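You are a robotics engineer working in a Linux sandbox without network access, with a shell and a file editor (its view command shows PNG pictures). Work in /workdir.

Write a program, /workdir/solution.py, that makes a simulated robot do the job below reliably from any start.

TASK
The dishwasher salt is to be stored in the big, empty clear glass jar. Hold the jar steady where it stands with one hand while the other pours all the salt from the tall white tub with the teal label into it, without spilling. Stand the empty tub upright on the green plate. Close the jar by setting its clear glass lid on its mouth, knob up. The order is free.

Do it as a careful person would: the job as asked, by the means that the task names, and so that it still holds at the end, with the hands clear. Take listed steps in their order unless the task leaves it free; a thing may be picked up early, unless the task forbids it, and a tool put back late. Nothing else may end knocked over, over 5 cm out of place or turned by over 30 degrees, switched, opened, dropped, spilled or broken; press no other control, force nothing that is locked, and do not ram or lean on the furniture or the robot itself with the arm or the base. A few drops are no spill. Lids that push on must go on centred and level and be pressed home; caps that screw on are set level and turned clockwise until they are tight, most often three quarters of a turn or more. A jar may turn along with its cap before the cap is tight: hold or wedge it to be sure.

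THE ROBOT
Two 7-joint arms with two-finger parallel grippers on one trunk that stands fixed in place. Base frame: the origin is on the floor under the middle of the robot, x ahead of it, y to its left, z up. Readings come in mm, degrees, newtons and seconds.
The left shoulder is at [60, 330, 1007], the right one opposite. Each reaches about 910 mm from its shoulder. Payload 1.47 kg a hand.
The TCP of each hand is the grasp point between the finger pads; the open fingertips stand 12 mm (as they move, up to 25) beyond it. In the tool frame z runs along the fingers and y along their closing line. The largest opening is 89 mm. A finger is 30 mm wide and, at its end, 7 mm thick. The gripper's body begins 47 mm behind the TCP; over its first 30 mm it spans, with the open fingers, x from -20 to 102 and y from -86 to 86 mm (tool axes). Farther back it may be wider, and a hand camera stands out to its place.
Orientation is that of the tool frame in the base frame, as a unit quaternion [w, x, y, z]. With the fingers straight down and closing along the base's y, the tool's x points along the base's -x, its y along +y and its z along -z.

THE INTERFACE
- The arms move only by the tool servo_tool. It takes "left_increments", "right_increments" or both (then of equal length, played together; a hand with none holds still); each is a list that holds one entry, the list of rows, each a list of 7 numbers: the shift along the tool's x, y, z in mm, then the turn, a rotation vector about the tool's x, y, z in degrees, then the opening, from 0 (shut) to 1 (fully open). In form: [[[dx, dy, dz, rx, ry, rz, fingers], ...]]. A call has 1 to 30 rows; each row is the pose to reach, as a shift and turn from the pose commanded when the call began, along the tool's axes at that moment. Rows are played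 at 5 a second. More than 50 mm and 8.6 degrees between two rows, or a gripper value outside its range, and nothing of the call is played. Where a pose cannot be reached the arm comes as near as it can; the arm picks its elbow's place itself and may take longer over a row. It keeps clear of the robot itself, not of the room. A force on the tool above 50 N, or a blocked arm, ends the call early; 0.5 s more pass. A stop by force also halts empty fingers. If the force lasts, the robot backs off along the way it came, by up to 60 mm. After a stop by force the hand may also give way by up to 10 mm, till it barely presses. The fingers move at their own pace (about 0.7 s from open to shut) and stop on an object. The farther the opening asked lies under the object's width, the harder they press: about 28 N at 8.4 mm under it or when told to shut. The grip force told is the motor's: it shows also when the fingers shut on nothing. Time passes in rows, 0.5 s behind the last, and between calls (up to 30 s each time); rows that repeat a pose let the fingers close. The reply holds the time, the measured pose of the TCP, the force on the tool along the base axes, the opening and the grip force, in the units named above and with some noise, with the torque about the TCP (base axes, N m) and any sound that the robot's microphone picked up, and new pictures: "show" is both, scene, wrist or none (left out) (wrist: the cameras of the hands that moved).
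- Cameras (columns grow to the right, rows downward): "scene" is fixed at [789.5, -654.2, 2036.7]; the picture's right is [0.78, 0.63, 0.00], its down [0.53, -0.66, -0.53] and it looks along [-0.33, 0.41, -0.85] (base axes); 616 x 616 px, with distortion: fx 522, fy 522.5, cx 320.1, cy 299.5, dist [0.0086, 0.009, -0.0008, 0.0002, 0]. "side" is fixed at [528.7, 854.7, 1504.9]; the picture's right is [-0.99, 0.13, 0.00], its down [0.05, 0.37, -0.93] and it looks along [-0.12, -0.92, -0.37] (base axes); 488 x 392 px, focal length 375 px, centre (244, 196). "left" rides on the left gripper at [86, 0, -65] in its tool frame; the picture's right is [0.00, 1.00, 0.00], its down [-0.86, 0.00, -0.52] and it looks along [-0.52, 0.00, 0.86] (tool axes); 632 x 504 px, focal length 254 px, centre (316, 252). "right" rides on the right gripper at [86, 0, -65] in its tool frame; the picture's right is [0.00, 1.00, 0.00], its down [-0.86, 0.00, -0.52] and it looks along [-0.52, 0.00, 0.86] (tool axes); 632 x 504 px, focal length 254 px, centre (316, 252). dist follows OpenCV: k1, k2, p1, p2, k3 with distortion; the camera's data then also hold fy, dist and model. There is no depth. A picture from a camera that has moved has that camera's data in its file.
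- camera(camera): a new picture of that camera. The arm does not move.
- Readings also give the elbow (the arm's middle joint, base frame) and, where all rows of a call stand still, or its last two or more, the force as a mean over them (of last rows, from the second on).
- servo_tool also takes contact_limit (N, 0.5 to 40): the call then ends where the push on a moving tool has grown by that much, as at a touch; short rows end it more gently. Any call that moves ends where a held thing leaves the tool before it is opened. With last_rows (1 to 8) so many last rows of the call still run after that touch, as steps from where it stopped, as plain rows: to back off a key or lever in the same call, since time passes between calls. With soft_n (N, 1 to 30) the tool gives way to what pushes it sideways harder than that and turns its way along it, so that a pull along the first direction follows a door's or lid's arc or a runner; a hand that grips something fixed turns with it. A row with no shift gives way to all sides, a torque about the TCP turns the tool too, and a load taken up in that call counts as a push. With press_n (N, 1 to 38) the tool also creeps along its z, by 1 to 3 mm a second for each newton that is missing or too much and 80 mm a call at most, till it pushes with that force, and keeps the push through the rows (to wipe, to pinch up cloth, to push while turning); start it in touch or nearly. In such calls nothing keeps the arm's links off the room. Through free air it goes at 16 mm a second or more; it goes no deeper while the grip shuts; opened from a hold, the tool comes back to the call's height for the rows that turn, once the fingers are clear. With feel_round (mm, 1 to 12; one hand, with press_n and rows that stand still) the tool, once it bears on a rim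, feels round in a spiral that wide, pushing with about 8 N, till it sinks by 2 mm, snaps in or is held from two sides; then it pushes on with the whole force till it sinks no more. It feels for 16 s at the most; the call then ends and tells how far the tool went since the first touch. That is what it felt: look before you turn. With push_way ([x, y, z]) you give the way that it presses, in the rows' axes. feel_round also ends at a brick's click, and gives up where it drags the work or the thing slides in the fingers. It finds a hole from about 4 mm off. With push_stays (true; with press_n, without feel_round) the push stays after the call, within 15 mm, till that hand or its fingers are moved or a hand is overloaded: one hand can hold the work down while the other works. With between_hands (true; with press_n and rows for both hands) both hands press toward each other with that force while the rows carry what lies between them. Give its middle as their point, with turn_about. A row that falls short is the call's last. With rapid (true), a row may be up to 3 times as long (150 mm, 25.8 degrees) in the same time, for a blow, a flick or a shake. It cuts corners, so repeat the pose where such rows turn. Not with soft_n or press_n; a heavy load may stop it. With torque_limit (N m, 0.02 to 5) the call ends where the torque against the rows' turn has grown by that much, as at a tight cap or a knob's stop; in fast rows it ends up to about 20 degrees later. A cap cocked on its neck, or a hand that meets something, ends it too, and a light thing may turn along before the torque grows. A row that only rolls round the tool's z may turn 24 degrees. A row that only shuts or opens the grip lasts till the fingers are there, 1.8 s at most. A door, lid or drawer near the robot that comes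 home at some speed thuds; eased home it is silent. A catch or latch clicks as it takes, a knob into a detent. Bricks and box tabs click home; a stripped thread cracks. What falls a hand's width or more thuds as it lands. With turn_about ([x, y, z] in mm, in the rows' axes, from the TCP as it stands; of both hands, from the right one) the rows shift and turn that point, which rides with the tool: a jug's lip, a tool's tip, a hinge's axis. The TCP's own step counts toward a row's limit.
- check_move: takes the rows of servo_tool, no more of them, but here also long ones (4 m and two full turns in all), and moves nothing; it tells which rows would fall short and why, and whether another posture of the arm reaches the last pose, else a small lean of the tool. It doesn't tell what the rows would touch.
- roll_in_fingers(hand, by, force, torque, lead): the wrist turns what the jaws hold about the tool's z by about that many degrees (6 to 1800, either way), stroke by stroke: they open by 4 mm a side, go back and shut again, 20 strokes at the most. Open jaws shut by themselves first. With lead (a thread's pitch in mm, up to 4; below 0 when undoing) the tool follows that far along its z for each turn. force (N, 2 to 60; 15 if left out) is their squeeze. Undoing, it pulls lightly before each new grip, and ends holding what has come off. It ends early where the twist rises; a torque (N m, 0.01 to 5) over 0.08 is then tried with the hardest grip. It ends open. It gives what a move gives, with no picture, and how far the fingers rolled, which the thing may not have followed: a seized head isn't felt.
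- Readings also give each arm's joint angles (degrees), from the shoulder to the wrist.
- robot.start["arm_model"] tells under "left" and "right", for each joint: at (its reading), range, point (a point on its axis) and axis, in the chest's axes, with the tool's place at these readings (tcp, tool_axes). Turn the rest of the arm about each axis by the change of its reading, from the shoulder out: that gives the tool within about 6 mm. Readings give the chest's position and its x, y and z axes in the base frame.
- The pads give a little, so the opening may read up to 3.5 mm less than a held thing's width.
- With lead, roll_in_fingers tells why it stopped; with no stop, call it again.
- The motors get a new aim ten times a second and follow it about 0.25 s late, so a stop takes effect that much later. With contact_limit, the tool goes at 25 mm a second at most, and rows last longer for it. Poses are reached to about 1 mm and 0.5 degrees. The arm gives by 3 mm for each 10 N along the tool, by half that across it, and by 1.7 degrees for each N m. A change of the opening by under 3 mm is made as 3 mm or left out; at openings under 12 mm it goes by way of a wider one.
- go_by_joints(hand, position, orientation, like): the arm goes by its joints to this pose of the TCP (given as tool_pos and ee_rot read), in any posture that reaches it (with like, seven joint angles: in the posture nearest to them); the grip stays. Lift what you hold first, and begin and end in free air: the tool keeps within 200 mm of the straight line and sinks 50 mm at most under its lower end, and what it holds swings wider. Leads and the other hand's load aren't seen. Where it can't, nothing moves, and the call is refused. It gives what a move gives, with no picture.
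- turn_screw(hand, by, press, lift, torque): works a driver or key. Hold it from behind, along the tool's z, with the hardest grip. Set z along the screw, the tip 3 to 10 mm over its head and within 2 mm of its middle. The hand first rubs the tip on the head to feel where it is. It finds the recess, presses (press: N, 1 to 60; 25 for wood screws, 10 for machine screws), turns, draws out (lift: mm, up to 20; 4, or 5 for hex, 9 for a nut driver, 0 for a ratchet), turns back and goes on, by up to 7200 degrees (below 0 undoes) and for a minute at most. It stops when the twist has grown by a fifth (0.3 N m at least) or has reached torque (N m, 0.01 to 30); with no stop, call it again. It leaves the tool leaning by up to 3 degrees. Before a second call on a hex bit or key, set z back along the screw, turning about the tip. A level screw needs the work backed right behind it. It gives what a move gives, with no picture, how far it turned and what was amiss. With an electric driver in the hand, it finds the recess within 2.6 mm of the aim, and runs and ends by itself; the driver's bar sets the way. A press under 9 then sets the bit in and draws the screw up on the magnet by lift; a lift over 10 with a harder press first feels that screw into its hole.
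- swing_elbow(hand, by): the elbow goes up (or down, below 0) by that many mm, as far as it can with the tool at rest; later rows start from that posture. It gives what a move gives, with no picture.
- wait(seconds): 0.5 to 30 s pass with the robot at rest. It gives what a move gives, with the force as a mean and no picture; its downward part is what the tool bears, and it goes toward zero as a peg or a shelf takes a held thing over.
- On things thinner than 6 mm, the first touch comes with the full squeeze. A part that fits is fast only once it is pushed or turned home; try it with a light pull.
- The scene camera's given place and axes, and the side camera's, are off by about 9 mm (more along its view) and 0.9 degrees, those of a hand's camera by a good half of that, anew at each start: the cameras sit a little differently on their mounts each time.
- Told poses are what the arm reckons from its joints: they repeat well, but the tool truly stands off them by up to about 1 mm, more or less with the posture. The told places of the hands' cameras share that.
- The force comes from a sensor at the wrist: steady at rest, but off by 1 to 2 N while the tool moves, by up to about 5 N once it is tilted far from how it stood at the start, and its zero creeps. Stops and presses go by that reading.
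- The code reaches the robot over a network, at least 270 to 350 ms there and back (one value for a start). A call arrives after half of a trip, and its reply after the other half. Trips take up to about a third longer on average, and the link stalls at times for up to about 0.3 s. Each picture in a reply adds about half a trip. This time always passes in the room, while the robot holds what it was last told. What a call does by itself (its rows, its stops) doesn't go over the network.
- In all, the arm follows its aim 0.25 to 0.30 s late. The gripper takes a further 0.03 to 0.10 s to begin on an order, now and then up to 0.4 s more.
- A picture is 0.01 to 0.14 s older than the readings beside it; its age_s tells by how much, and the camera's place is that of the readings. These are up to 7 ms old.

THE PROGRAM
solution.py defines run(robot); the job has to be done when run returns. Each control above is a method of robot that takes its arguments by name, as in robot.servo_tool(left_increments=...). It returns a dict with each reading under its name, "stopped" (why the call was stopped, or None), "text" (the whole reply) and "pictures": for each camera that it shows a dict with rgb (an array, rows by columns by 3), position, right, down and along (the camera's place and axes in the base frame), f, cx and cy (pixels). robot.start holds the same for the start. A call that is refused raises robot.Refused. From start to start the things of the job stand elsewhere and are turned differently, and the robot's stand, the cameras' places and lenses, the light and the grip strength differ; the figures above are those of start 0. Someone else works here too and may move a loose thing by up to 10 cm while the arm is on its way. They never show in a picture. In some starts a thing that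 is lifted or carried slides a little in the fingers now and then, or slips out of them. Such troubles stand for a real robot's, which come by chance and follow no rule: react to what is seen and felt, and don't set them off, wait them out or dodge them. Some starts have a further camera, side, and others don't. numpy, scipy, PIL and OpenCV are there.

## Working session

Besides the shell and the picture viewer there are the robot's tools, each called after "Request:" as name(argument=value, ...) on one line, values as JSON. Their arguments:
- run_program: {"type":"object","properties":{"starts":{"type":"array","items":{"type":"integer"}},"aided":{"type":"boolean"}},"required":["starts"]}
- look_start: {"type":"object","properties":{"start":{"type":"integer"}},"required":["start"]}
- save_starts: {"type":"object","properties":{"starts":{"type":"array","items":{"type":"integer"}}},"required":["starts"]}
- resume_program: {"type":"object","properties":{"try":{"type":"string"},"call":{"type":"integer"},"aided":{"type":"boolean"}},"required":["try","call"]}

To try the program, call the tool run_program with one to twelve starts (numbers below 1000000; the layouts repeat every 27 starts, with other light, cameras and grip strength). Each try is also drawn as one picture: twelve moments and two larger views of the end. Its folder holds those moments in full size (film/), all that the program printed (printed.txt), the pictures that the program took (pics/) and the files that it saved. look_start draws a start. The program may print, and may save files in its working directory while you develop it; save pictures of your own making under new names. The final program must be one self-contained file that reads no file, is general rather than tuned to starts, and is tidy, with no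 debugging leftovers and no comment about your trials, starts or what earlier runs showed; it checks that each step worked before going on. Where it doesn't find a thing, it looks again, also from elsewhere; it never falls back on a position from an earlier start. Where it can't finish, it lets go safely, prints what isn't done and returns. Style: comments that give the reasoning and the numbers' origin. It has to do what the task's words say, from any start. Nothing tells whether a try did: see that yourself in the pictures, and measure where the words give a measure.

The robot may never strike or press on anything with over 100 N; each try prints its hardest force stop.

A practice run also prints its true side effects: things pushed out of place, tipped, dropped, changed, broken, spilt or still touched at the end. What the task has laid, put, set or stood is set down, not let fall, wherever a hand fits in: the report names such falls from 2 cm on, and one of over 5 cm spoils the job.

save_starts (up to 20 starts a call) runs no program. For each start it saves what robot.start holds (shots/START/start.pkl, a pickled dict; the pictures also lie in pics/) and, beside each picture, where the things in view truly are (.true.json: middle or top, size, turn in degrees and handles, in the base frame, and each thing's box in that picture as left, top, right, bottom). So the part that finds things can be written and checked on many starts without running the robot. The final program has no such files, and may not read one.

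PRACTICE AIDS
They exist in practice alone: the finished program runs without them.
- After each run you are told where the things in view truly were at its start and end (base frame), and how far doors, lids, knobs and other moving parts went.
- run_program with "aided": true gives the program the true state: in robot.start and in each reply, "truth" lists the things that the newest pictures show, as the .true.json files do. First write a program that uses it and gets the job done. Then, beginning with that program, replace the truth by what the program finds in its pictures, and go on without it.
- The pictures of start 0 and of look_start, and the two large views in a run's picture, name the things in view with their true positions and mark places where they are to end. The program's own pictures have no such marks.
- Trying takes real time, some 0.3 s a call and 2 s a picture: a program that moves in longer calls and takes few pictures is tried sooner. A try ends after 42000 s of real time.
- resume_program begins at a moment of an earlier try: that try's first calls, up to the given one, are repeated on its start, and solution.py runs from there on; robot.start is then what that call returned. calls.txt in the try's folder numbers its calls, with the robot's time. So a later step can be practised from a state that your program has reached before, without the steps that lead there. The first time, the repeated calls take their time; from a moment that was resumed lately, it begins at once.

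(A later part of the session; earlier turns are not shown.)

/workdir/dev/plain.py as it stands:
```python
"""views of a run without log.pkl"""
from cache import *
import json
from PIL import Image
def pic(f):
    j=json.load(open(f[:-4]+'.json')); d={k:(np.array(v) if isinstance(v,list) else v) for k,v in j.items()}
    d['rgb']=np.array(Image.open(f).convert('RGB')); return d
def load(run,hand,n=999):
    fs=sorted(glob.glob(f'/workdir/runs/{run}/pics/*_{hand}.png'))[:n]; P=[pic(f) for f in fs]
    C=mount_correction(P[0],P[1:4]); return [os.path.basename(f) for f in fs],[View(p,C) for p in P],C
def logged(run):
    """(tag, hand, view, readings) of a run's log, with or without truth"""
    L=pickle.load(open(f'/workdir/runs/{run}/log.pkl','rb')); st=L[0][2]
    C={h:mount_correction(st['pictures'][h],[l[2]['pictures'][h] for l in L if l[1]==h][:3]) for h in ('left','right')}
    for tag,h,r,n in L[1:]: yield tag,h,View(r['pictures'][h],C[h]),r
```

View /workdir/v/a.png

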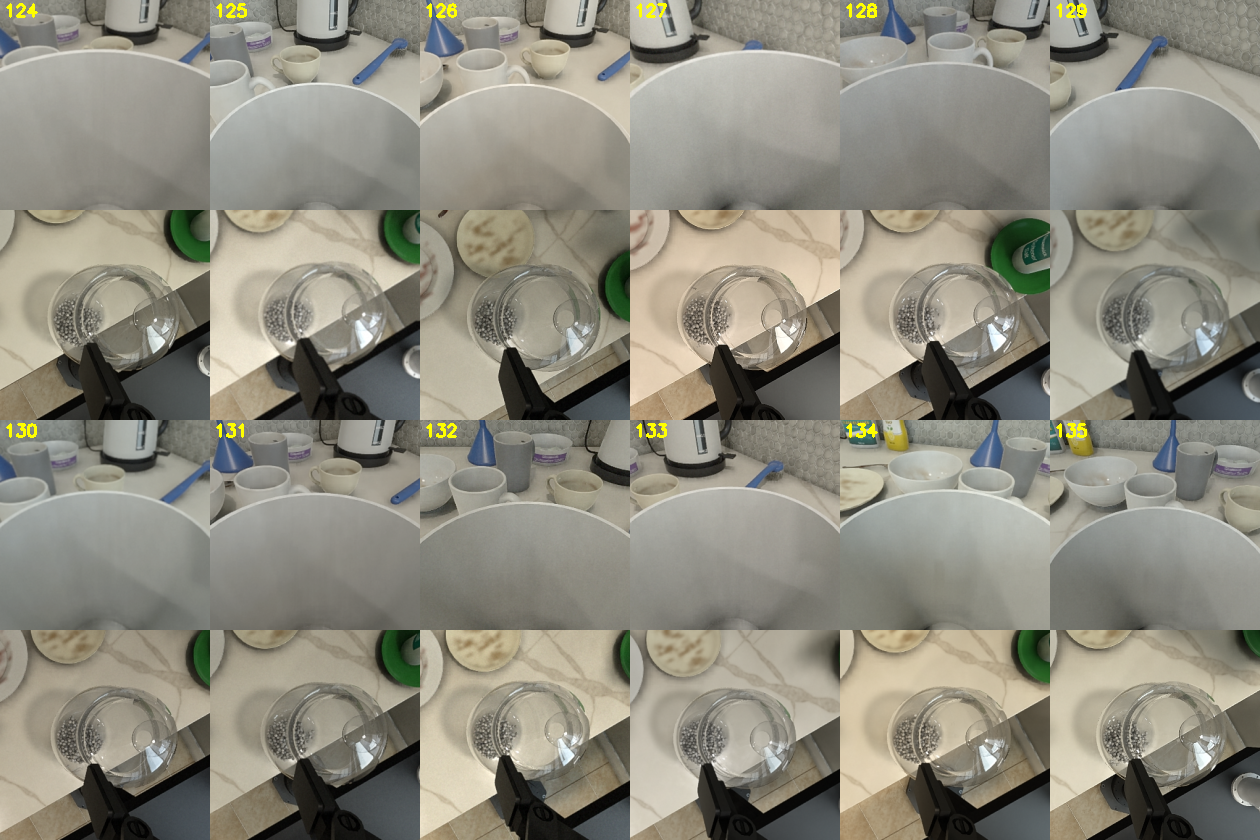

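Request:
run_program(starts=[136,137,138,139,140,141,142,143,144,145,146,147])

```text
start 136: the program ran to its end; ended at 212 s after 111 calls; force stops 0; side effects: none; picture: runs/028_start136/film.png
truly, at the start (base frame, mm): glass jar middle [517.0, 73.0, 1024.0], turned 90.0 degrees; softener salt tub middle [564.0, -127.0, 979.0], turned 178.0 degrees; side plate middle [514.0, -368.0, 924.0], turned -9.0 degrees; glass jar lid middle [600.0, 328.0, 948.0], turned 160.0 degrees
truly, at the end (base frame, mm): glass jar middle [518.0, 72.0, 1024.0], turned 91.0 degrees; softener salt tub middle [513.0, -366.0, 985.0], turned 135.0 degrees; side plate middle [514.0, -368.0, 924.0], turned -9.0 degrees; glass jar lid middle [518.0, 73.0, 1156.0], turned 136.0 degrees; mug middle [755.0, -380.0, 961.0], turned -120.0 degrees
truly, parts that move: utensil drawer slides from 0 (shut) to 420 (open) mm: 0 at the start, 0 to 0 on the way, 0 at the end
Done.

start 137: the program ran to its end; ended at 198 s after 106 calls; force stops 0; side effects: none; picture: runs/028_start137/film.png
truly, at the start (base frame, mm): glass jar middle [547.0, 27.0, 1024.0], turned 87.0 degrees; softener salt tub middle [604.0, -138.0, 979.0], turned -115.0 degrees; side plate middle [528.0, -566.0, 924.0], turned -44.0 degrees; glass jar lid middle [511.0, 240.0, 948.0], turned -52.0 degrees
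truly, at the end (base frame, mm): glass jar middle [548.0, 25.0, 1024.0], turned 88.0 degrees; softener salt tub middle [525.0, -563.0, 985.0], turned 164.0 degrees; side plate middle [528.0, -566.0, 924.0], turned -44.0 degrees; glass jar lid middle [546.0, 26.0, 1156.0], turned -75.0 degrees; mug middle [755.0, -430.0, 961.0], turned -120.0 degrees; dish cloth middle [652.0, 481.0, 927.0], its own corners [[572.0, 519.0, 915.0], [585.0, 459.0, 916.0], [719.0, 380.0, 915.0], [728.0, 589.0, 915.0]], 53% lying open
Done.

start 138: the program ran to its end; ended at 193 s after 104 calls; force stops 0; side effects: none; picture: runs/028_start138/film.png
truly, at the start (base frame, mm): glass jar middle [553.0, 85.0, 1024.0], turned 73.0 degrees; softener salt tub middle [572.0, -94.0, 979.0], turned -167.0 degrees; side plate middle [499.0, -384.0, 924.0], turned -86.0 degrees; glass jar lid middle [526.0, 323.0, 948.0], turned -89.0 degrees; dish cloth middle [652.0, 532.0, 927.0], its own corners [[572.0, 569.0, 915.0], [585.0, 510.0, 916.0], [719.0, 430.0, 915.0], [728.0, 639.0, 915.0]], 53% lying open
truly, at the end (base frame, mm): glass jar middle [553.0, 85.0, 1024.0], turned 72.0 degrees; softener salt tub middle [498.0, -382.0, 985.0], turned 143.0 degrees; side plate middle [499.0, -384.0, 924.0], turned -86.0 degrees; glass jar lid middle [553.0, 85.0, 1156.0], turned -118.0 degrees; mug middle [755.0, -380.0, 961.0], turned -120.0 degrees
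truly, parts that move: utensil drawer slides from 0 (shut) to 420 (open) mm: 0 at the start, 0 to 0 on the way, 0 at the end; towel drawer slides from 0 (shut) to 420 (open) mm: 0 at the start, 0 to 0 on the way, 0 at the end
Done.

start 139: the program ran to its end; ended at 199 s after 109 calls; force stops 0; side effects: none; picture: runs/028_start139/film.png
truly, at the start (base frame, mm): glass jar middle [573.0, 124.0, 1024.0], turned -122.0 degrees; softener salt tub middle [495.0, -69.0, 979.0], turned 0.0 degrees; side plate middle [583.0, -317.0, 924.0], turned -98.0 degrees; glass jar lid middle [554.0, 368.0, 948.0], turned 152.0 degrees
truly, at the end (base frame, mm): glass jar middle [574.0, 124.0, 1024.0], turned -121.0 degrees; softener salt tub middle [580.0, -316.0, 985.0], turned -14.0 degrees; side plate middle [583.0, -317.0, 924.0], turned -97.0 degrees; glass jar lid middle [574.0, 125.0, 1156.0], turned 127.0 degrees; mug middle [805.0, -330.0, 961.0], turned -120.0 degrees
truly, parts that move: utensil drawer slides from 0 (shut) to 420 (open) mm: 0 at the start, 0 to 0 on the way, 0 at the end; towel drawer slides from 0 (shut) to 420 (open) mm: 0 at the start, 0 to 0 on the way, 0 at the end
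Done.

start 140: the program ran to its end; ended at 193 s after 104 calls; force stops 0; side effects: none; picture: runs/028_start140/film.png
truly, at the start (base frame, mm): glass jar middle [625.0, 61.0, 1024.0], turned 35.0 degrees; softener salt tub middle [722.0, -126.0, 979.0], turned -98.0 degrees; side plate middle [628.0, -329.0, 924.0], turned -135.0 degrees; glass jar lid middle [710.0, 345.0, 948.0], turned 19.0 degrees
truly, at the end (base frame, mm): glass jar middle [626.0, 60.0, 1024.0], turned 37.0 degrees; softener salt tub middle [628.0, -329.0, 985.0], turned -115.0 degrees; side plate middle [628.0, -329.0, 924.0], turned -135.0 degrees; glass jar lid middle [626.0, 60.0, 1156.0], turned -13.0 degrees
truly, parts that move: utensil drawer slides from 0 (shut) to 420 (open) mm: 0 at the start, 0 to 0 on the way, 0 at the end
Done.

start 141: the program ran to its end; ended at 199 s after 105 calls; force stops 0; side effects: none; picture: runs/028_start141/film.png
truly, at the start (base frame, mm): glass jar middle [591.0, 82.0, 1024.0], turned 6.0 degrees; softener salt tub middle [631.0, -106.0, 979.0], turned 82.0 degrees; side plate middle [587.0, -462.0, 924.0], turned -109.0 degrees; glass jar lid middle [599.0, 293.0, 948.0], turned 110.0 degrees
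truly, at the end (base frame, mm): glass jar middle [591.0, 82.0, 1024.0], turned 6.0 degrees; softener salt tub middle [587.0, -462.0, 985.0], turned 22.0 degrees; side plate middle [587.0, -462.0, 924.0], turned -109.0 degrees; glass jar lid middle [590.0, 81.0, 1156.0], turned 85.0 degrees; mug middle [805.0, -330.0, 961.0], turned -120.0 degrees
truly, parts that move: utensil drawer slides from 0 (shut) to 420 (open) mm: 0 at the start, 0 to 0 on the way, 0 at the end; towel drawer slides from 0 (shut) to 420 (open) mm: 0 at the start, 0 to 0 on the way, 0 at the end
Done.

start 142: the program ran to its end; ended at 260 s after 151 calls; force stops 0; side effects: none; picture: runs/028_start142/film.png
truly, at the start (base frame, mm): glass jar middle [609.0, -3.0, 1024.0], turned 86.0 degrees; softener salt tub middle [575.0, -268.0, 979.0], turned 160.0 degrees; side plate middle [574.0, -483.0, 924.0], turned 43.0 degrees; glass jar lid middle [585.0, 277.0, 948.0], turned -66.0 degrees; dish cloth middle [702.0, 482.0, 927.0], its own corners [[622.0, 519.0, 915.0], [635.0, 460.0, 916.0], [769.0, 380.0, 915.0], [778.0, 589.0, 915.0]], 53% lying open
truly, at the end (base frame, mm): glass jar middle [610.0, -4.0, 1024.0], turned 87.0 degrees; softener salt tub middle [572.0, -481.0, 985.0], turned 149.0 degrees; side plate middle [574.0, -483.0, 924.0], turned 43.0 degrees; glass jar lid middle [610.0, -3.0, 1156.0], turned -105.0 degrees
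truly, parts that move: towel drawer slides from 0 (shut) to 420 (open) mm: 0 at the start, 0 to 0 on the way, 0 at the end
close_jar: the left hand did not get where it should: stopped in row 7 (left hand): the held thing left the tool; the commanded pose is now the measured one
close_jar: the left hand did not get where it should: stopped in row 4 (left hand): the held thing left the tool; the commanded pose is now the measured one
Done.

start 143: the program ran to its end; ended at 198 s after 106 calls; force stops 0; side effects: none; picture: runs/028_start143/film.png
truly, at the start (base frame, mm): glass jar middle [676.0, 84.0, 1024.0], turned 169.0 degrees; softener salt tub middle [664.0, -109.0, 979.0], turned 136.0 degrees; side plate middle [656.0, -434.0, 924.0], turned -1.0 degrees; glass jar lid middle [601.0, 299.0, 948.0], turned -171.0 degrees
truly, at the end (base frame, mm): glass jar middle [677.0, 84.0, 1024.0], turned 170.0 degrees; softener salt tub middle [655.0, -432.0, 985.0], turned 106.0 degrees; side plate middle [656.0, -434.0, 924.0], turned -1.0 degrees; glass jar lid middle [676.0, 86.0, 1156.0], turned 163.0 degrees
truly, parts that move: utensil drawer slides from 0 (shut) to 420 (open) mm: 0 at the start, 0 to 0 on the way, 0 at the end; towel drawer slides from 0 (shut) to 420 (open) mm: 0 at the start, 0 to 0 on the way, 0 at the end
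Done.

start 144: the program ran to its end; ended at 218 s after 114 calls; force stops 0; side effects: none; picture: runs/028_start144/film.png
truly, at the start (base frame, mm): glass jar middle [588.0, 48.0, 1024.0], turned 21.0 degrees; softener salt tub middle [672.0, -136.0, 979.0], turned -148.0 degrees; side plate middle [600.0, -515.0, 924.0], turned -10.0 degrees; glass jar lid middle [582.0, 293.0, 948.0], turned -9.0 degrees
truly, at the end (base frame, mm): glass jar middle [588.0, 48.0, 1024.0], turned 21.0 degrees; softener salt tub middle [598.0, -514.0, 985.0], turned -173.0 degrees; side plate middle [600.0, -515.0, 924.0], turned -10.0 degrees; glass jar lid middle [589.0, 47.0, 1156.0], turned -25.0 degrees
truly, parts that move: utensil drawer slides from 0 (shut) to 420 (open) mm: 0 at the start, 0 to 0 on the way, 0 at the end; towel drawer slides from 0 (shut) to 420 (open) mm: 0 at the start, 0 to 0 on the way, 0 at the end
Done.

start 145: the program ran to its end; ended at 199 s after 103 calls; force stops 0; side effects: none; picture: runs/028_start145/film.png
truly, at the start (base frame, mm): glass jar middle [510.0, 71.0, 1024.0], turned -86.0 degrees; softener salt tub middle [491.0, -203.0, 979.0], turned -77.0 degrees; side plate middle [517.0, -474.0, 924.0], turned -65.0 degrees; glass jar lid middle [566.0, 272.0, 948.0], turned 173.0 degrees
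truly, at the end (base frame, mm): glass jar middle [510.0, 71.0, 1024.0], turned -85.0 degrees; softener salt tub middle [518.0, -472.0, 985.0], turned -99.0 degrees; side plate middle [517.0, -474.0, 924.0], turned -65.0 degrees; glass jar lid middle [510.0, 72.0, 1156.0], turned 146.0 degrees; mug middle [755.0, -430.0, 961.0], turned -120.0 degrees; dish cloth middle [652.0, 482.0, 927.0], its own corners [[572.0, 519.0, 915.0], [585.0, 460.0, 916.0], [719.0, 380.0, 915.0], [728.0, 589.0, 915.0]], 53% lying open
truly, parts that move: utensil drawer slides from 0 (shut) to 420 (open) mm: 0 at the start, 0 to 0 on the way, 0 at the end; towel drawer slides from 0 (shut) to 420 (open) mm: 0 at the start, 0 to 0 on the way, 0 at the end
Done.

start 146: the program ran to its end; ended at 237 s after 135 calls; force stops 0; side effects: none; picture: runs/028_start146/film.png
truly, at the start (base frame, mm): glass jar middle [656.0, 69.0, 1024.0], turned -95.0 degrees; softener salt tub middle [590.0, -134.0, 979.0], turned 4.0 degrees; side plate middle [661.0, -378.0, 924.0], turned 2.0 degrees; glass jar lid middle [604.0, 278.0, 948.0], turned 177.0 degrees
truly, at the end (base frame, mm): glass jar middle [657.0, 68.0, 1024.0], turned -93.0 degrees; softener salt tub middle [659.0, -377.0, 985.0], turned -6.0 degrees; side plate middle [661.0, -378.0, 924.0], turned 2.0 degrees; glass jar lid middle [658.0, 67.0, 1156.0], turned 168.0 degrees
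truly, parts that move: utensil drawer slides from 0 (shut) to 420 (open) mm: 0 at the start, 0 to 0 on the way, 0 at the end; towel drawer slides from 0 (shut) to 420 (open) mm: 0 at the start, 0 to 0 on the way, 0 at the end
close_jar: the left hand did not get where it should: stopped in row 5 (left hand): the held thing left the tool; the commanded pose is now the measured one
Done.

start 147: the program ran to its end; ended at 220 s after 113 calls; force stops 0; side effects: none; picture: runs/028_start147/film.png
truly, at the start (base frame, mm): glass jar middle [663.0, 61.0, 1024.0], turned -81.0 degrees; softener salt tub middle [674.0, -156.0, 979.0], turned 172.0 degrees; side plate middle [620.0, -359.0, 924.0], turned 78.0 degrees; glass jar lid middle [656.0, 272.0, 948.0], turned 125.0 degrees
truly, at the end (base frame, mm): glass jar middle [663.0, 61.0, 1024.0], turned -81.0 degrees; softener salt tub middle [618.0, -358.0, 985.0], turned 152.0 degrees; side plate middle [620.0, -359.0, 924.0], turned 78.0 degrees; glass jar lid middle [663.0, 61.0, 1156.0], turned 98.0 degrees
truly, parts that move: utensil drawer slides from 0 (shut) to 420 (open) mm: 0 at the start, 0 to 0 on the way, 0 at the end; towel drawer slides from 0 (shut) to 420 (open) mm: 0 at the start, 0 to 0 on the way, 0 at the end
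Done.
```

```bash
cd /workdir && cat dev/t50.py && ls runs | tail -30 && ls runs/028_start142 runs/028_start142/pics && cat runs/028_start142/printed.txt && cat runs/028_start146/printed.txt
```

```text
from plain import *
import sys
tubs=[];jars=[]
for d in sorted(glob.glob(f'/workdir/runs/{sys.argv[1]}_*')):
    fs=sorted(glob.glob(d+'/pics/*_right.png')); im=np.array(Image.open(fs[-3]).convert('RGB'))
    t=cv2.resize(im[20:330,161:471],(210,210),interpolation=cv2.INTER_AREA); t=(255*(t/255.)**.7).astype(np.uint8)
    cv2.putText(t,d.split('start')[1],(4,16),0,.55,(255,255,0),2); tubs.append(t)
    im=np.array(Image.open(sorted(glob.glob(d+'/pics/*_left.png'))[-1]).convert('RGB')); jars.append(cv2.resize(im[80:420,260:600],(210,210),interpolation=cv2.INTER_AREA))
cv2.imwrite('/workdir/v/a.png',np.vstack([np.hstack(r) for r in (tubs[:6],jars[:6],tubs[6:],jars[6:])])[...,::-1])
026_start118
026_start119
026_start120
026_start121
026_start122
026_start123
027_start124
027_start125
027_start126
027_start127
027_start128
027_start129
027_start130
027_start131
027_start132
027_start133
027_start134
027_start135
028_start136
028_start137
028_start138
028_start139
028_start140
028_start141
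028_start142
028_start143
028_start144
028_start145
028_start146
028_start147
runs/028_start142:
calls.txt
film
film.png
pics
printed.txt
solution.py

runs/028_start142/pics:
000_left.json
000_left.png
000_right.json
000_right.png
000_scene.json
000_scene.png
000_side.json
000_side.png
004_left.json
004_left.png
006_left.json
006_left.png
008_left.json
008_left.png
014_right.json
014_right.png
016_right.json
016_right.png
018_right.json
018_right.png
023_left.json
023_left.png
025_left.json
025_left.png
028_left.json
028_left.png
034_right.json
034_right.png
036_right.json
036_right.png
039_right.json
039_right.png
041_right.json
041_right.png
044_right.json
044_right.png
046_right.json
046_right.png
050_right.json
050_right.png
052_right.json
052_right.png
055_right.json
055_right.png
058_right.json
058_right.png
061_right.json
061_right.png
063_right.json
063_right.png
069_right.json
069_right.png
076_left.json
076_left.png
079_right.json
079_right.png
088_right.json
088_right.png
089_right.json
089_right.png
095_left.json
095_left.png
098_left.json
098_left.png
100_left.json
100_left.png
103_left.json
103_left.png
106_left.json
106_left.png
108_left.json
108_left.png
121_left.json
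121_left.png
124_left.json
124_left.png
127_left.json
127_left.png
129_left.json
129_left.png
131_left.json
131_left.png
134_left.json
134_left.png
146_left.json
146_left.png
149_left.json
149_left.png
152_left.json
152_left.png
154_left.json
154_left.png
157_left.json
157_left.png
159_left.json
159_left.png
162_left.json
162_left.png
164_left.json
164_left.png
166_left.json
166_left.png
174_left.json
174_left.png
close_jar: the left hand did not get where it should: stopped in row 7 (left hand): the held thing left the tool; the commanded pose is now the measured one
close_jar: the left hand did not get where it should: stopped in row 4 (left hand): the held thing left the tool; the commanded pose is now the measured one
Done.
close_jar: the left hand did not get where it should: stopped in row 5 (left hand): the held thing left the tool; the commanded pose is now the measured one
Done.
```

```bash
cd /workdir && wc solution.py && cat solution.py | head -420
```

```text
 1079  6482 50153 solution.py
"""Pour the salt into the glass jar, stand the tub on the green plate and close the jar.

The left hand pinches the jar's lip while the right hand pours; then the right hand puts the
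tub away and the left hand sets the lid on. All four things are round, so each is found by
matching its rings to the edges in the wrist cameras' pictures, first from high above and then
again on the way down, because someone may move it meanwhile.

Lengths are in mm and angles in degrees. A pose is a 4 x 4 matrix in the base frame. A thing's
frame has its origin in the middle of its foot, z along its axis and x away from the hand.
"""
import itertools

import cv2
import numpy as np
from scipy.optimize import least_squares
from scipy.spatial.transform import Rotation

X, Y, Z = np.eye(3)


class Trouble(Exception):
    """A step did not work."""


# ------------------------------------------------------------------------------------ geometry

def unit(v):
    return v / np.linalg.norm(v, axis=-1, keepdims=True)


def spin(axis, angle):
    """Rotation matrix about a unit axis."""
    x, y, z = axis
    k = np.array([[0, -z, y], [z, 0, -x], [-y, x, 0]])
    return np.eye(3) + np.sin(np.radians(angle)) * k + (1 - np.cos(np.radians(angle))) * k @ k


def pose(place=(0, 0, 0), axes=np.eye(3)):
    m = np.eye(4)
    m[:3, :3], m[:3, 3] = axes, place
    return m


def shift(x=0.0, y=0.0, z=0.0):
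    return pose((x, y, z))


def turn(axis, angle):
    return pose(axes=spin(axis, angle))


def upright(foot, heading):
    """Frame of a thing that stands at foot and is taken along that compass heading."""
    return pose(foot, spin(Z, heading))


def pitched(pitch):
    """Tool axes that point along x and down by pitch, with the camera on top."""
    return spin(Y, pitch) @ np.column_stack([Z, -Y, X])


def place_of(m):
    return m[:3, 3]


def rotation_vector(axes):
    return Rotation.from_matrix(axes).as_rotvec(degrees=True)


def apart(a, b):
    """Distance and angle between two poses."""
    return (np.linalg.norm(place_of(a) - place_of(b)),
            np.linalg.norm(rotation_vector(a[:3, :3].T @ b[:3, :3])))


def line(a, b, step=40.0, sweep=7.0):
    """Poses from a (left out) to b, within the 50 mm and 8.6 degrees that a row may take."""
    distance, angle = apart(a, b)
    count = int(max(1, np.ceil(distance / step), np.ceil(angle / sweep)))
    twist = rotation_vector(a[:3, :3].T @ b[:3, :3])
    return [pose(place_of(a) + (place_of(b) - place_of(a)) * part,
                 a[:3, :3] @ Rotation.from_rotvec(twist * part, degrees=True).as_matrix())
            for part in np.arange(1, count + 1) / count]


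def through(poses, **steps):
    """Straight lines from each of the poses to the next."""
    return [p for a, b in zip(poses, poses[1:]) for p in line(a, b, **steps)]


# ---------------------------------------------------------------------------- the things' sizes

COUNTER = 914.0       # height of the counter top, a standard 36 inches
TUB_HEIGHT, TUB_RADIUS = 130.0, 39.0
JAR_HEIGHT = 220.0
PLATE_WELL = 6.0      # the plate's flat middle lies this far over the counter
LID_SEAT = 210.0      # the skirt of the seated lid hangs 10 mm down into the neck
# The jar's outline as (radius, height): belly, neck and flared lip, measured from the side.
JAR_OUTLINE = np.array([(68, 0), (92, 90), (93, 120), (90, 150), (80, 168), (61, 185), (60, 208),
                        (66, 217), (66, 220)], float)


class Shape:
    """The rings that a round thing shows, measured in close pictures of it.

    Each ring is (radius, height, step, edge). step weighs brightness that rises outward (below
    0: falls), edge weighs a contrast of either sign, for rings whose look depends on what lies
    behind them. A match runs from about 0.2 for clutter to 0.7; sure lies between the two.
    near marks a shape that is seen so large that one picture also tells its height.
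    """

    def __init__(self, name, rings, sure, green=False, near=False):
        self.name, self.rings, self.sure = name, np.array(rings, float), sure
        self.green, self.near = green, near

    def is_seen(self, match, expected):
        """Whether a match counts; a faint one does where a wide search ends at the expected place."""
        return match >= self.sure * (0.6 if expected else 1)

    def outline(self, points):
        """So many spots on each ring, with their tangents and weights."""
        angle = np.tile(np.linspace(0, 2 * np.pi, points, endpoint=False), len(self.rings))
        radius, height, step, edge = np.repeat(self.rings, points, axis=0).T
        cos, sin = np.cos(angle), np.sin(angle)
        return [radius * cos, radius * sin, height], [-sin, cos, 0 * cos], step, edge


class Silhouette(Shape):
    """The body between two rings as seen from its +x side: two half rings and two walls."""

    def outline(self, points):
        part = np.linspace(0.05, 0.95, points // 2)
        ones = np.ones_like(part)
        # From 400 mm away the line of sight grazes the tub 84 degrees round from its front.
        angle = np.radians(84) * np.r_[2 * part - 1, 2 * part - 1, ones, -ones]
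        up = np.r_[0 * ones, ones, part, part][:, None]
        radius, height, step, edge = ((1 - up) * self.rings[0] + up * self.rings[1]).T
        cos, sin = np.cos(angle), np.sin(angle)
        tangents = np.where(np.arange(len(angle)) < points, [-sin, cos, 0 * cos], Z[:, None])
        return [radius * cos, radius * sin, height], tangents, step, edge


JAR = Shape("jar", [(57, 205, -1, .5), (62, 208, .7, .5), (57, 195, 0, .5), (65, 218, 0, .5)], .3)
LID = Shape("lid", [(68, 12, 1, .5), (52.5, 10, -.7, .3), (56.5, 10, .5, .3),
                    (20, 58, .3, 0), (17, 58, -.3, 0)], .38)
TUB = Shape("tub", [(37, 130, 1, .5), (41, 130, -.6, .3)], .4)
PLATE = Shape("green plate", [(99, 17, -1, 0)], .35, green=True)
# From close by the tub's 2 mm wall shows as two separate edges.
TUB_NEAR = Shape("tub", [(37.3, 130, .5, 1), (39.3, 130, 0, 1)], .35, near=True)
# On its side the tub shows by its taper which end is the mouth.
TUB_SIDE = Silhouette("tub", [(35, 1, 0, 1), (40, 130, 0, 1)], .45)
# So near, the lid also shows where its dome begins.
LID_NEAR = Shape("lid", [(68.7, 11.5, 1, .5), (55.5, 12, .5, .4), (52.5, 12, -.6, .4),
                         (48.5, 32, -.5, .3), (20.5, 58, .3, 0), (18.3, 58, -.5, 0)], .33, near=True)
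# Seen at a slant from close by, the jar shows the foot of its neck and its shoulder best.
JAR_NEAR = Shape("jar", [(61, 184, .5, .3), (66, 184, -.5, 0), (63, 210, .5, .3), (57, 212, -.5, 0),
                         (54, 194, 0, .5), (90, 158, .5, .3), (86, 152, -.5, 0), (83, 170, 0, .5)], .23)
# On the jar only the knob and the outer edge tell the lid from the bare mouth.
LID_ON_JAR = Shape("lid", [(20, 57, 1, 1), (68.7, 11.5, 1, .5)], .28)


# -------------------------------------------------------------------------------------- vision

def sample(image, pixels):
    """Interpolated values at (column, row) positions of any shape; 0 outside the image."""
    flat = pixels.reshape(-1, 2).astype(np.float32)
    block = np.pad(flat, ((0, -len(flat) % 1024), (0, 0))).reshape(-1, 1024, 2)
    values = cv2.remap(image, block, None, cv2.INTER_LINEAR).reshape(-1, *image.shape[2:])
    return values[:len(flat)].reshape(pixels.shape[:-1] + image.shape[2:])


# The wrist cameras in tool axes: the given place, and a view tipped 31 degrees toward the fingers.
MOUNT = pose((86.3, 0, -64.9), spin(Y, -31.1) @ spin(Z, 90))


def told_camera(picture):
    axes = np.column_stack([picture["right"], picture["down"], picture["along"]])
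    return pose(picture["position"], Rotation.from_matrix(axes).as_matrix())


def small_move(six):
    return pose(six[:3], Rotation.from_rotvec(six[3:], degrees=True).as_matrix())


class View:
    """A wrist camera's picture, with the camera's pose corrected for how it sits on its mount."""

    def __init__(self, picture, correction):
        self.rgb = picture["rgb"].astype(np.float32)
        self.grey = self.rgb.mean(2)
        self.tool = told_camera(picture) @ np.linalg.inv(MOUNT)
        self.camera = told_camera(picture) @ correction
        self.focal = picture["f"]
        self.centre = np.array([picture["cx"], picture["cy"]]) - 0.5
        self.fields = {}

    def project(self, points):
        local = (points - place_of(self.camera)) @ self.camera[:3, :3]
        return local[..., :2] / np.maximum(local[..., 2:], 1) * self.focal + self.centre

    def edges(self, green):
        """Per pixel the gradient, cut to length 1 at most, and whether the pixel counts.

        The cut lets faint glass weigh as much as hard shadows. The black fingers are left out.
        """
        if green not in self.fields:
            if green:
                excess = self.rgb[..., 1] - self.rgb[..., ::2].max(2)
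                image = np.clip(excess / (self.rgb[..., 1] + 20) / 0.25, 0.2, 1)
            else:
                image = np.log(self.grey + 20)
            image = cv2.GaussianBlur(image, (0, 0), 2.0 if green else 0.9)
            gradient = np.dstack([cv2.Scharr(image, -1, 1, 0), cv2.Scharr(image, -1, 0, 1)]) / 32
            length = np.linalg.norm(gradient, axis=2, keepdims=True)
            grain = 0.1 if green else 1.5 * np.median(length[:len(length) // 2])
            counts = np.ones_like(length)
            if not green:
                black = cv2.blur(self.rgb.max(2), (3, 3)) < 0.3 * np.percentile(self.grey, 75)
                counts[cv2.dilate(black.astype(np.uint8), np.ones((7, 7), np.uint8)) > 0] = 0
            self.fields[green] = np.dstack([gradient / np.hypot(length, grain) * counts, counts])
        return self.fields[green]

    def match(self, shape, frames, points=90):
        """How well the shape's rings lie on edges, for each of the frames (n x 4 x 4)."""
        spots, tangents, step, edge = map(np.float32, shape.outline(points))
        weight = np.abs(step) + edge
        local = (np.linalg.inv(self.camera) @ frames)[:, :3].astype(np.float32)
        scores = []
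        for part in np.array_split(local, len(local) // 2000 + 1):
            spot, tangent = part[..., :3] @ spots + part[..., 3:], part[..., :3] @ tangents
            flat = spot[:, :2] / np.maximum(spot[:, 2:], 1)
            way = unit((tangent[:, :2] - flat * tangent[:, 2:]).transpose(0, 2, 1) + 1e-9)
            seen = sample(self.edges(shape.green), flat.transpose(0, 2, 1) * self.focal + self.centre)
            across = seen[..., 1] * way[..., 0] - seen[..., 0] * way[..., 1]
            along = seen[..., 0] * way[..., 0] + seen[..., 1] * way[..., 1]
            # Up to a quarter of the rings may be hidden at no cost.
            scores.append((across @ step + (across ** 2 - along ** 2) @ edge)
                          / np.maximum(seen[..., 2] @ weight, 0.75 * weight.sum()))
        return np.concatenate(scores)


def grid(*axes):
    return np.stack(np.meshgrid(*axes, indexing="ij"), -1).reshape(-1, len(axes))


def best_fit(score, reach, step):
    """Maximise score(parameters, points) within +-reach: a grid, then its peaks refined."""
    step = np.array(step, float)
    coarse = grid(*[np.arange(-(r // s), r // s + 1) * s for r, s in zip(reach, step)])
    scores = score(coarse, 24)
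    around = grid(*[np.arange(-2, 3)] * len(step)) * step
    fits = []
    for _ in range(8):
        best = coarse[scores.argmax()]
        scores[(np.abs(coarse - best) < 3.5 * step).all(1)] = -1
        for scale in (0.5, 0.2, 0.08):
            near = best + around * scale
            fine = score(near, 90)
            best = near[fine.argmax()]
        fits.append((best, fine.max()))
    return max(fits, key=lambda fit: fit[1])


def locate(views, shape, near, reach, step=2.0):
    """Foot of the thing that stands within reach (x, y and perhaps z) of near; None if not seen.

    Of several views the best three count: a mug or a dish that mimics a ring in one view stands
    at another height, so the other views don't agree with it.
    """
    axes = np.eye(3)[:len(reach)]

    def score(offsets, points):
        frames = np.tile(pose(near), (len(offsets), 1, 1))
        frames[:, :3, 3] += offsets @ axes
        return np.sort([view.match(shape, frames, points) for view in views], axis=0)[-3:].mean(0)

    offset, match = best_fit(score, reach, [step] * len(reach))
    expected = reach[0] > 100 and np.linalg.norm(offset) < 8
    return near + offset @ axes if shape.is_seen(match, expected) else None


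def lying(middle, heading, front):
    """Frame of the tub on its side, its mouth toward heading and its x near front; also for many."""
    axis = np.stack([np.cos(np.radians(heading)), np.sin(np.radians(heading)), 0 * heading], -1)
    across = unit(np.cross(axis, front))
    frame = np.zeros(across.shape[:-1] + (4, 4)) + np.eye(4)
    frame[..., :3, :] = np.stack([np.cross(across, axis), across, axis, middle - axis * TUB_HEIGHT / 2], -1)
    return frame


def locate_lying(views):
    """Middle and heading of the tub on its side, where the right hand reaches; None if not seen."""
    near = np.array([600, -300, COUNTER + TUB_RADIUS])

    def score(moves, points):
        middles = near + moves * (1, 1, 0)
        facing = (lying(middles, moves[:, 2], place_of(view.camera) - middles) for view in views)
        return np.mean([view.match(TUB_SIDE, frames, points) for view, frames in zip(views, facing)], axis=0)

    move, match = best_fit(score, (200, 350, 180), (5, 5, 6))
    return (near + move * (1, 1, 0), move[2]) if match >= TUB_SIDE.sure else None


def locate_held(view, shape, expected, room):
    """Frame of a thing between the fingers; None if not seen.

    The flat pads let it slide along its x and z and swing about its y. The swing is taken
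    about the first ring's middle, where it is least mixed up with the slide. It is sought no
    lower than the room that it has on the pads, since the jar under the lid looks much like it.
    """
    pivot = shift(z=shape.rings[0, 1])
    sunk = expected @ shift(z=-room / 3)   # it slides down rather than up

    def frames(moves):
        local = np.tile(np.eye(4), (len(moves), 1, 1))
        local[:, :3, 3] = moves[:, :3]
        local[:, :3, :3] = Rotation.from_rotvec(moves[:, 3:] * Y, degrees=True).as_matrix()
        return sunk @ pivot @ local @ np.linalg.inv(pivot)

    move, match = best_fit(lambda moves, points: view.match(shape, frames(moves), points),
                           (21, 1.5, room * 2 / 3, 18), (1.5, 1.5, 1.5, 3))
    frame = frames(move[None])[0]
    return frame if shape.is_seen(match, max(apart(frame, expected)) < 4) else None


# The outline of the fully open +y finger as the wrist camera sees it: straight edges in tool
# axes, fitted to pictures of the gripper (half of the 89 mm opening, 30 mm wide, tip at 12 mm).
FINGER_EDGES = np.array([((-11, 44.45, 12.17), (11, 44.45, 12.17)),
                         ((-14.9, 44.45, 8), (-14.9, 44.45, -20)),
                         ((15, 47, 11.55), (15, 50.5, 11.55)),
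                         ((15, 51.6, 10), (15, 51.6, -2)),
                         ((15, 52.6, -9), (15, 52.6, -23))])


def tie_points(pictures):
    """For each pair of pictures: the told cameras and the rays to the specks that both show."""
    sift, found = cv2.SIFT_create(contrastThreshold=0.01), []   # low, as the counter's veins are faint
    for picture in pictures:
        view = View(picture, np.eye(4))
        off_fingers = view.edges(green=False)[..., 2].astype(np.uint8)
        specks, looks = sift.detectAndCompute(view.grey.astype(np.uint8), off_fingers)
        flat = (cv2.KeyPoint_convert(specks) - view.centre) / view.focal
        found.append((view.camera, unit(np.column_stack([flat, np.ones(len(flat))])), looks))
    ties = []
    for (camera_a, rays_a, looks_a), (camera_b, rays_b, looks_b) in itertools.combinations(found, 2):
        pairs = np.array([(best.queryIdx, best.trainIdx) for best, second
                          in cv2.BFMatcher().knnMatch(looks_a, looks_b, k=2)
                          if best.distance < 0.7 * second.distance], int).reshape(-1, 2)
        rays = rays_a[pairs[:, 0]], rays_b[pairs[:, 1]]
        # What rides with the hand keeps its ray. A gap of 0.015 (0.9 degrees) is more than the
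        # mount can explain, so it is a mismatch.
        good = ((np.linalg.norm(rays[0] - rays[1], axis=1) > 0.05)
                & (np.abs(ray_gaps(camera_a, camera_b, *rays)) < 0.015))
        ties.append((camera_a, camera_b, rays[0][good], rays[1][good]))
    return ties


def ray_gaps(camera_a, camera_b, rays_a, rays_b):
    """The angle (radians) by which each pair of rays fails to meet."""
    across = unit(np.cross(place_of(camera_b) - place_of(camera_a), rays_a @ camera_a[:3, :3].T))
    return (across * (rays_b @ camera_b[:3, :3].T)).sum(1)


def finger_outline():
    """Spots along the edges of both fingers, the edges' directions and a point inside each finger."""
    rows = [(spot * mirror, unit(b - a) * mirror, np.multiply((0, 47, -5), mirror))
            for mirror, (a, b) in itertools.product(([1, 1, 1], [1, -1, 1]), FINGER_EDGES)
            for spot in np.linspace(a, b, max(5, int(np.linalg.norm(b - a) / 1.5)))]
    return np.array(rows).transpose(1, 0, 2)


def mount_correction(at_start, at_stations):
    """How a wrist camera really sits, as a small move from its told pose.

    The told place is some 5 mm off, as much as the play between the fingers and the tub. Where the
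    hand's own open fingers show gives the shift. They are too near to tell a tilt from a shift, so
    the tilt comes from making the rays to the same specks meet between the stations' pictures.
    """
    view = View(at_start, np.eye(4))
    # By each pixel's brightest value the black fingers stand out, whatever lies behind them.
    grey = np.max([cv2.GaussianBlur(picture["rgb"].mean(2).astype(np.float32), (0, 0), 0.7)
                   for picture in (at_start, *at_stations)], axis=0)
    spots, ways, insides = finger_outline()
    ties = tie_points(at_stations)

    def pixels(points, move):
        m = np.linalg.inv(MOUNT @ small_move(move))
        local = points @ m[:3, :3].T + place_of(m)
        return local[..., :2] / local[..., 2:] * view.focal + view.centre

    six = np.zeros(6)
    told = pixels(spots, six)
    outward = unit(pixels(spots + 0.1 * ways, six) - told)[:, ::-1] * [1, -1]
    outward *= np.sign(((told - pixels(insides, six)) * outward).sum(1))[:, None]

    def misfit(move, found, clear):
        """Each error over its spread: edges 0.5 px, rays 0.3 px, the told pose 4 mm and 0.4 degrees."""
        gaps = [ray_gaps(a @ small_move(move), b @ small_move(move), *rays) for a, b, *rays in ties]
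        return np.r_[((pixels(spots, move) - found) * outward).sum(1)[clear] / 0.5,
                     np.concatenate(gaps) * view.focal / 0.3, move[:3] / 4, move[3:] / 0.4]

    # First the shift alone, on a grid; moving the camera is moving the fingers the other way.
    shifts = grid(*[np.arange(-18, 19.0)] * 3)
    tried = pixels(spots[::3] - (shifts @ MOUNT[:3, :3].T)[:, None], six)
    capped = np.minimum(grey, 120)   # so that a bright patch counts no more than a plain one
    contrast = sample(capped, tried + 2.5 * outward[::3]) - sample(capped, tried - 2.5 * outward[::3])
    six[:3] = shifts[contrast.mean(1).argmax()]

    # Then all six, to the steepest rise of brightness across each edge.
    across = outward[:, None]
    for reach in (4, 2, 2):
        scan = pixels(spots, six)[:, None] + across * np.arange(-reach, reach + 0.01, 0.125)[:, None]
        rise = sample(grey, scan + 0.75 * across) - sample(grey, scan - 0.75 * across)
        found, clear = scan[np.arange(len(scan)), rise.argmax(1)], rise.max(1) > 15
        six = least_squares(misfit, six, args=(found, clear), loss="soft_l1").x
    return small_move(six)


# ---------------------------------------------------------------------------------------- arms
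```

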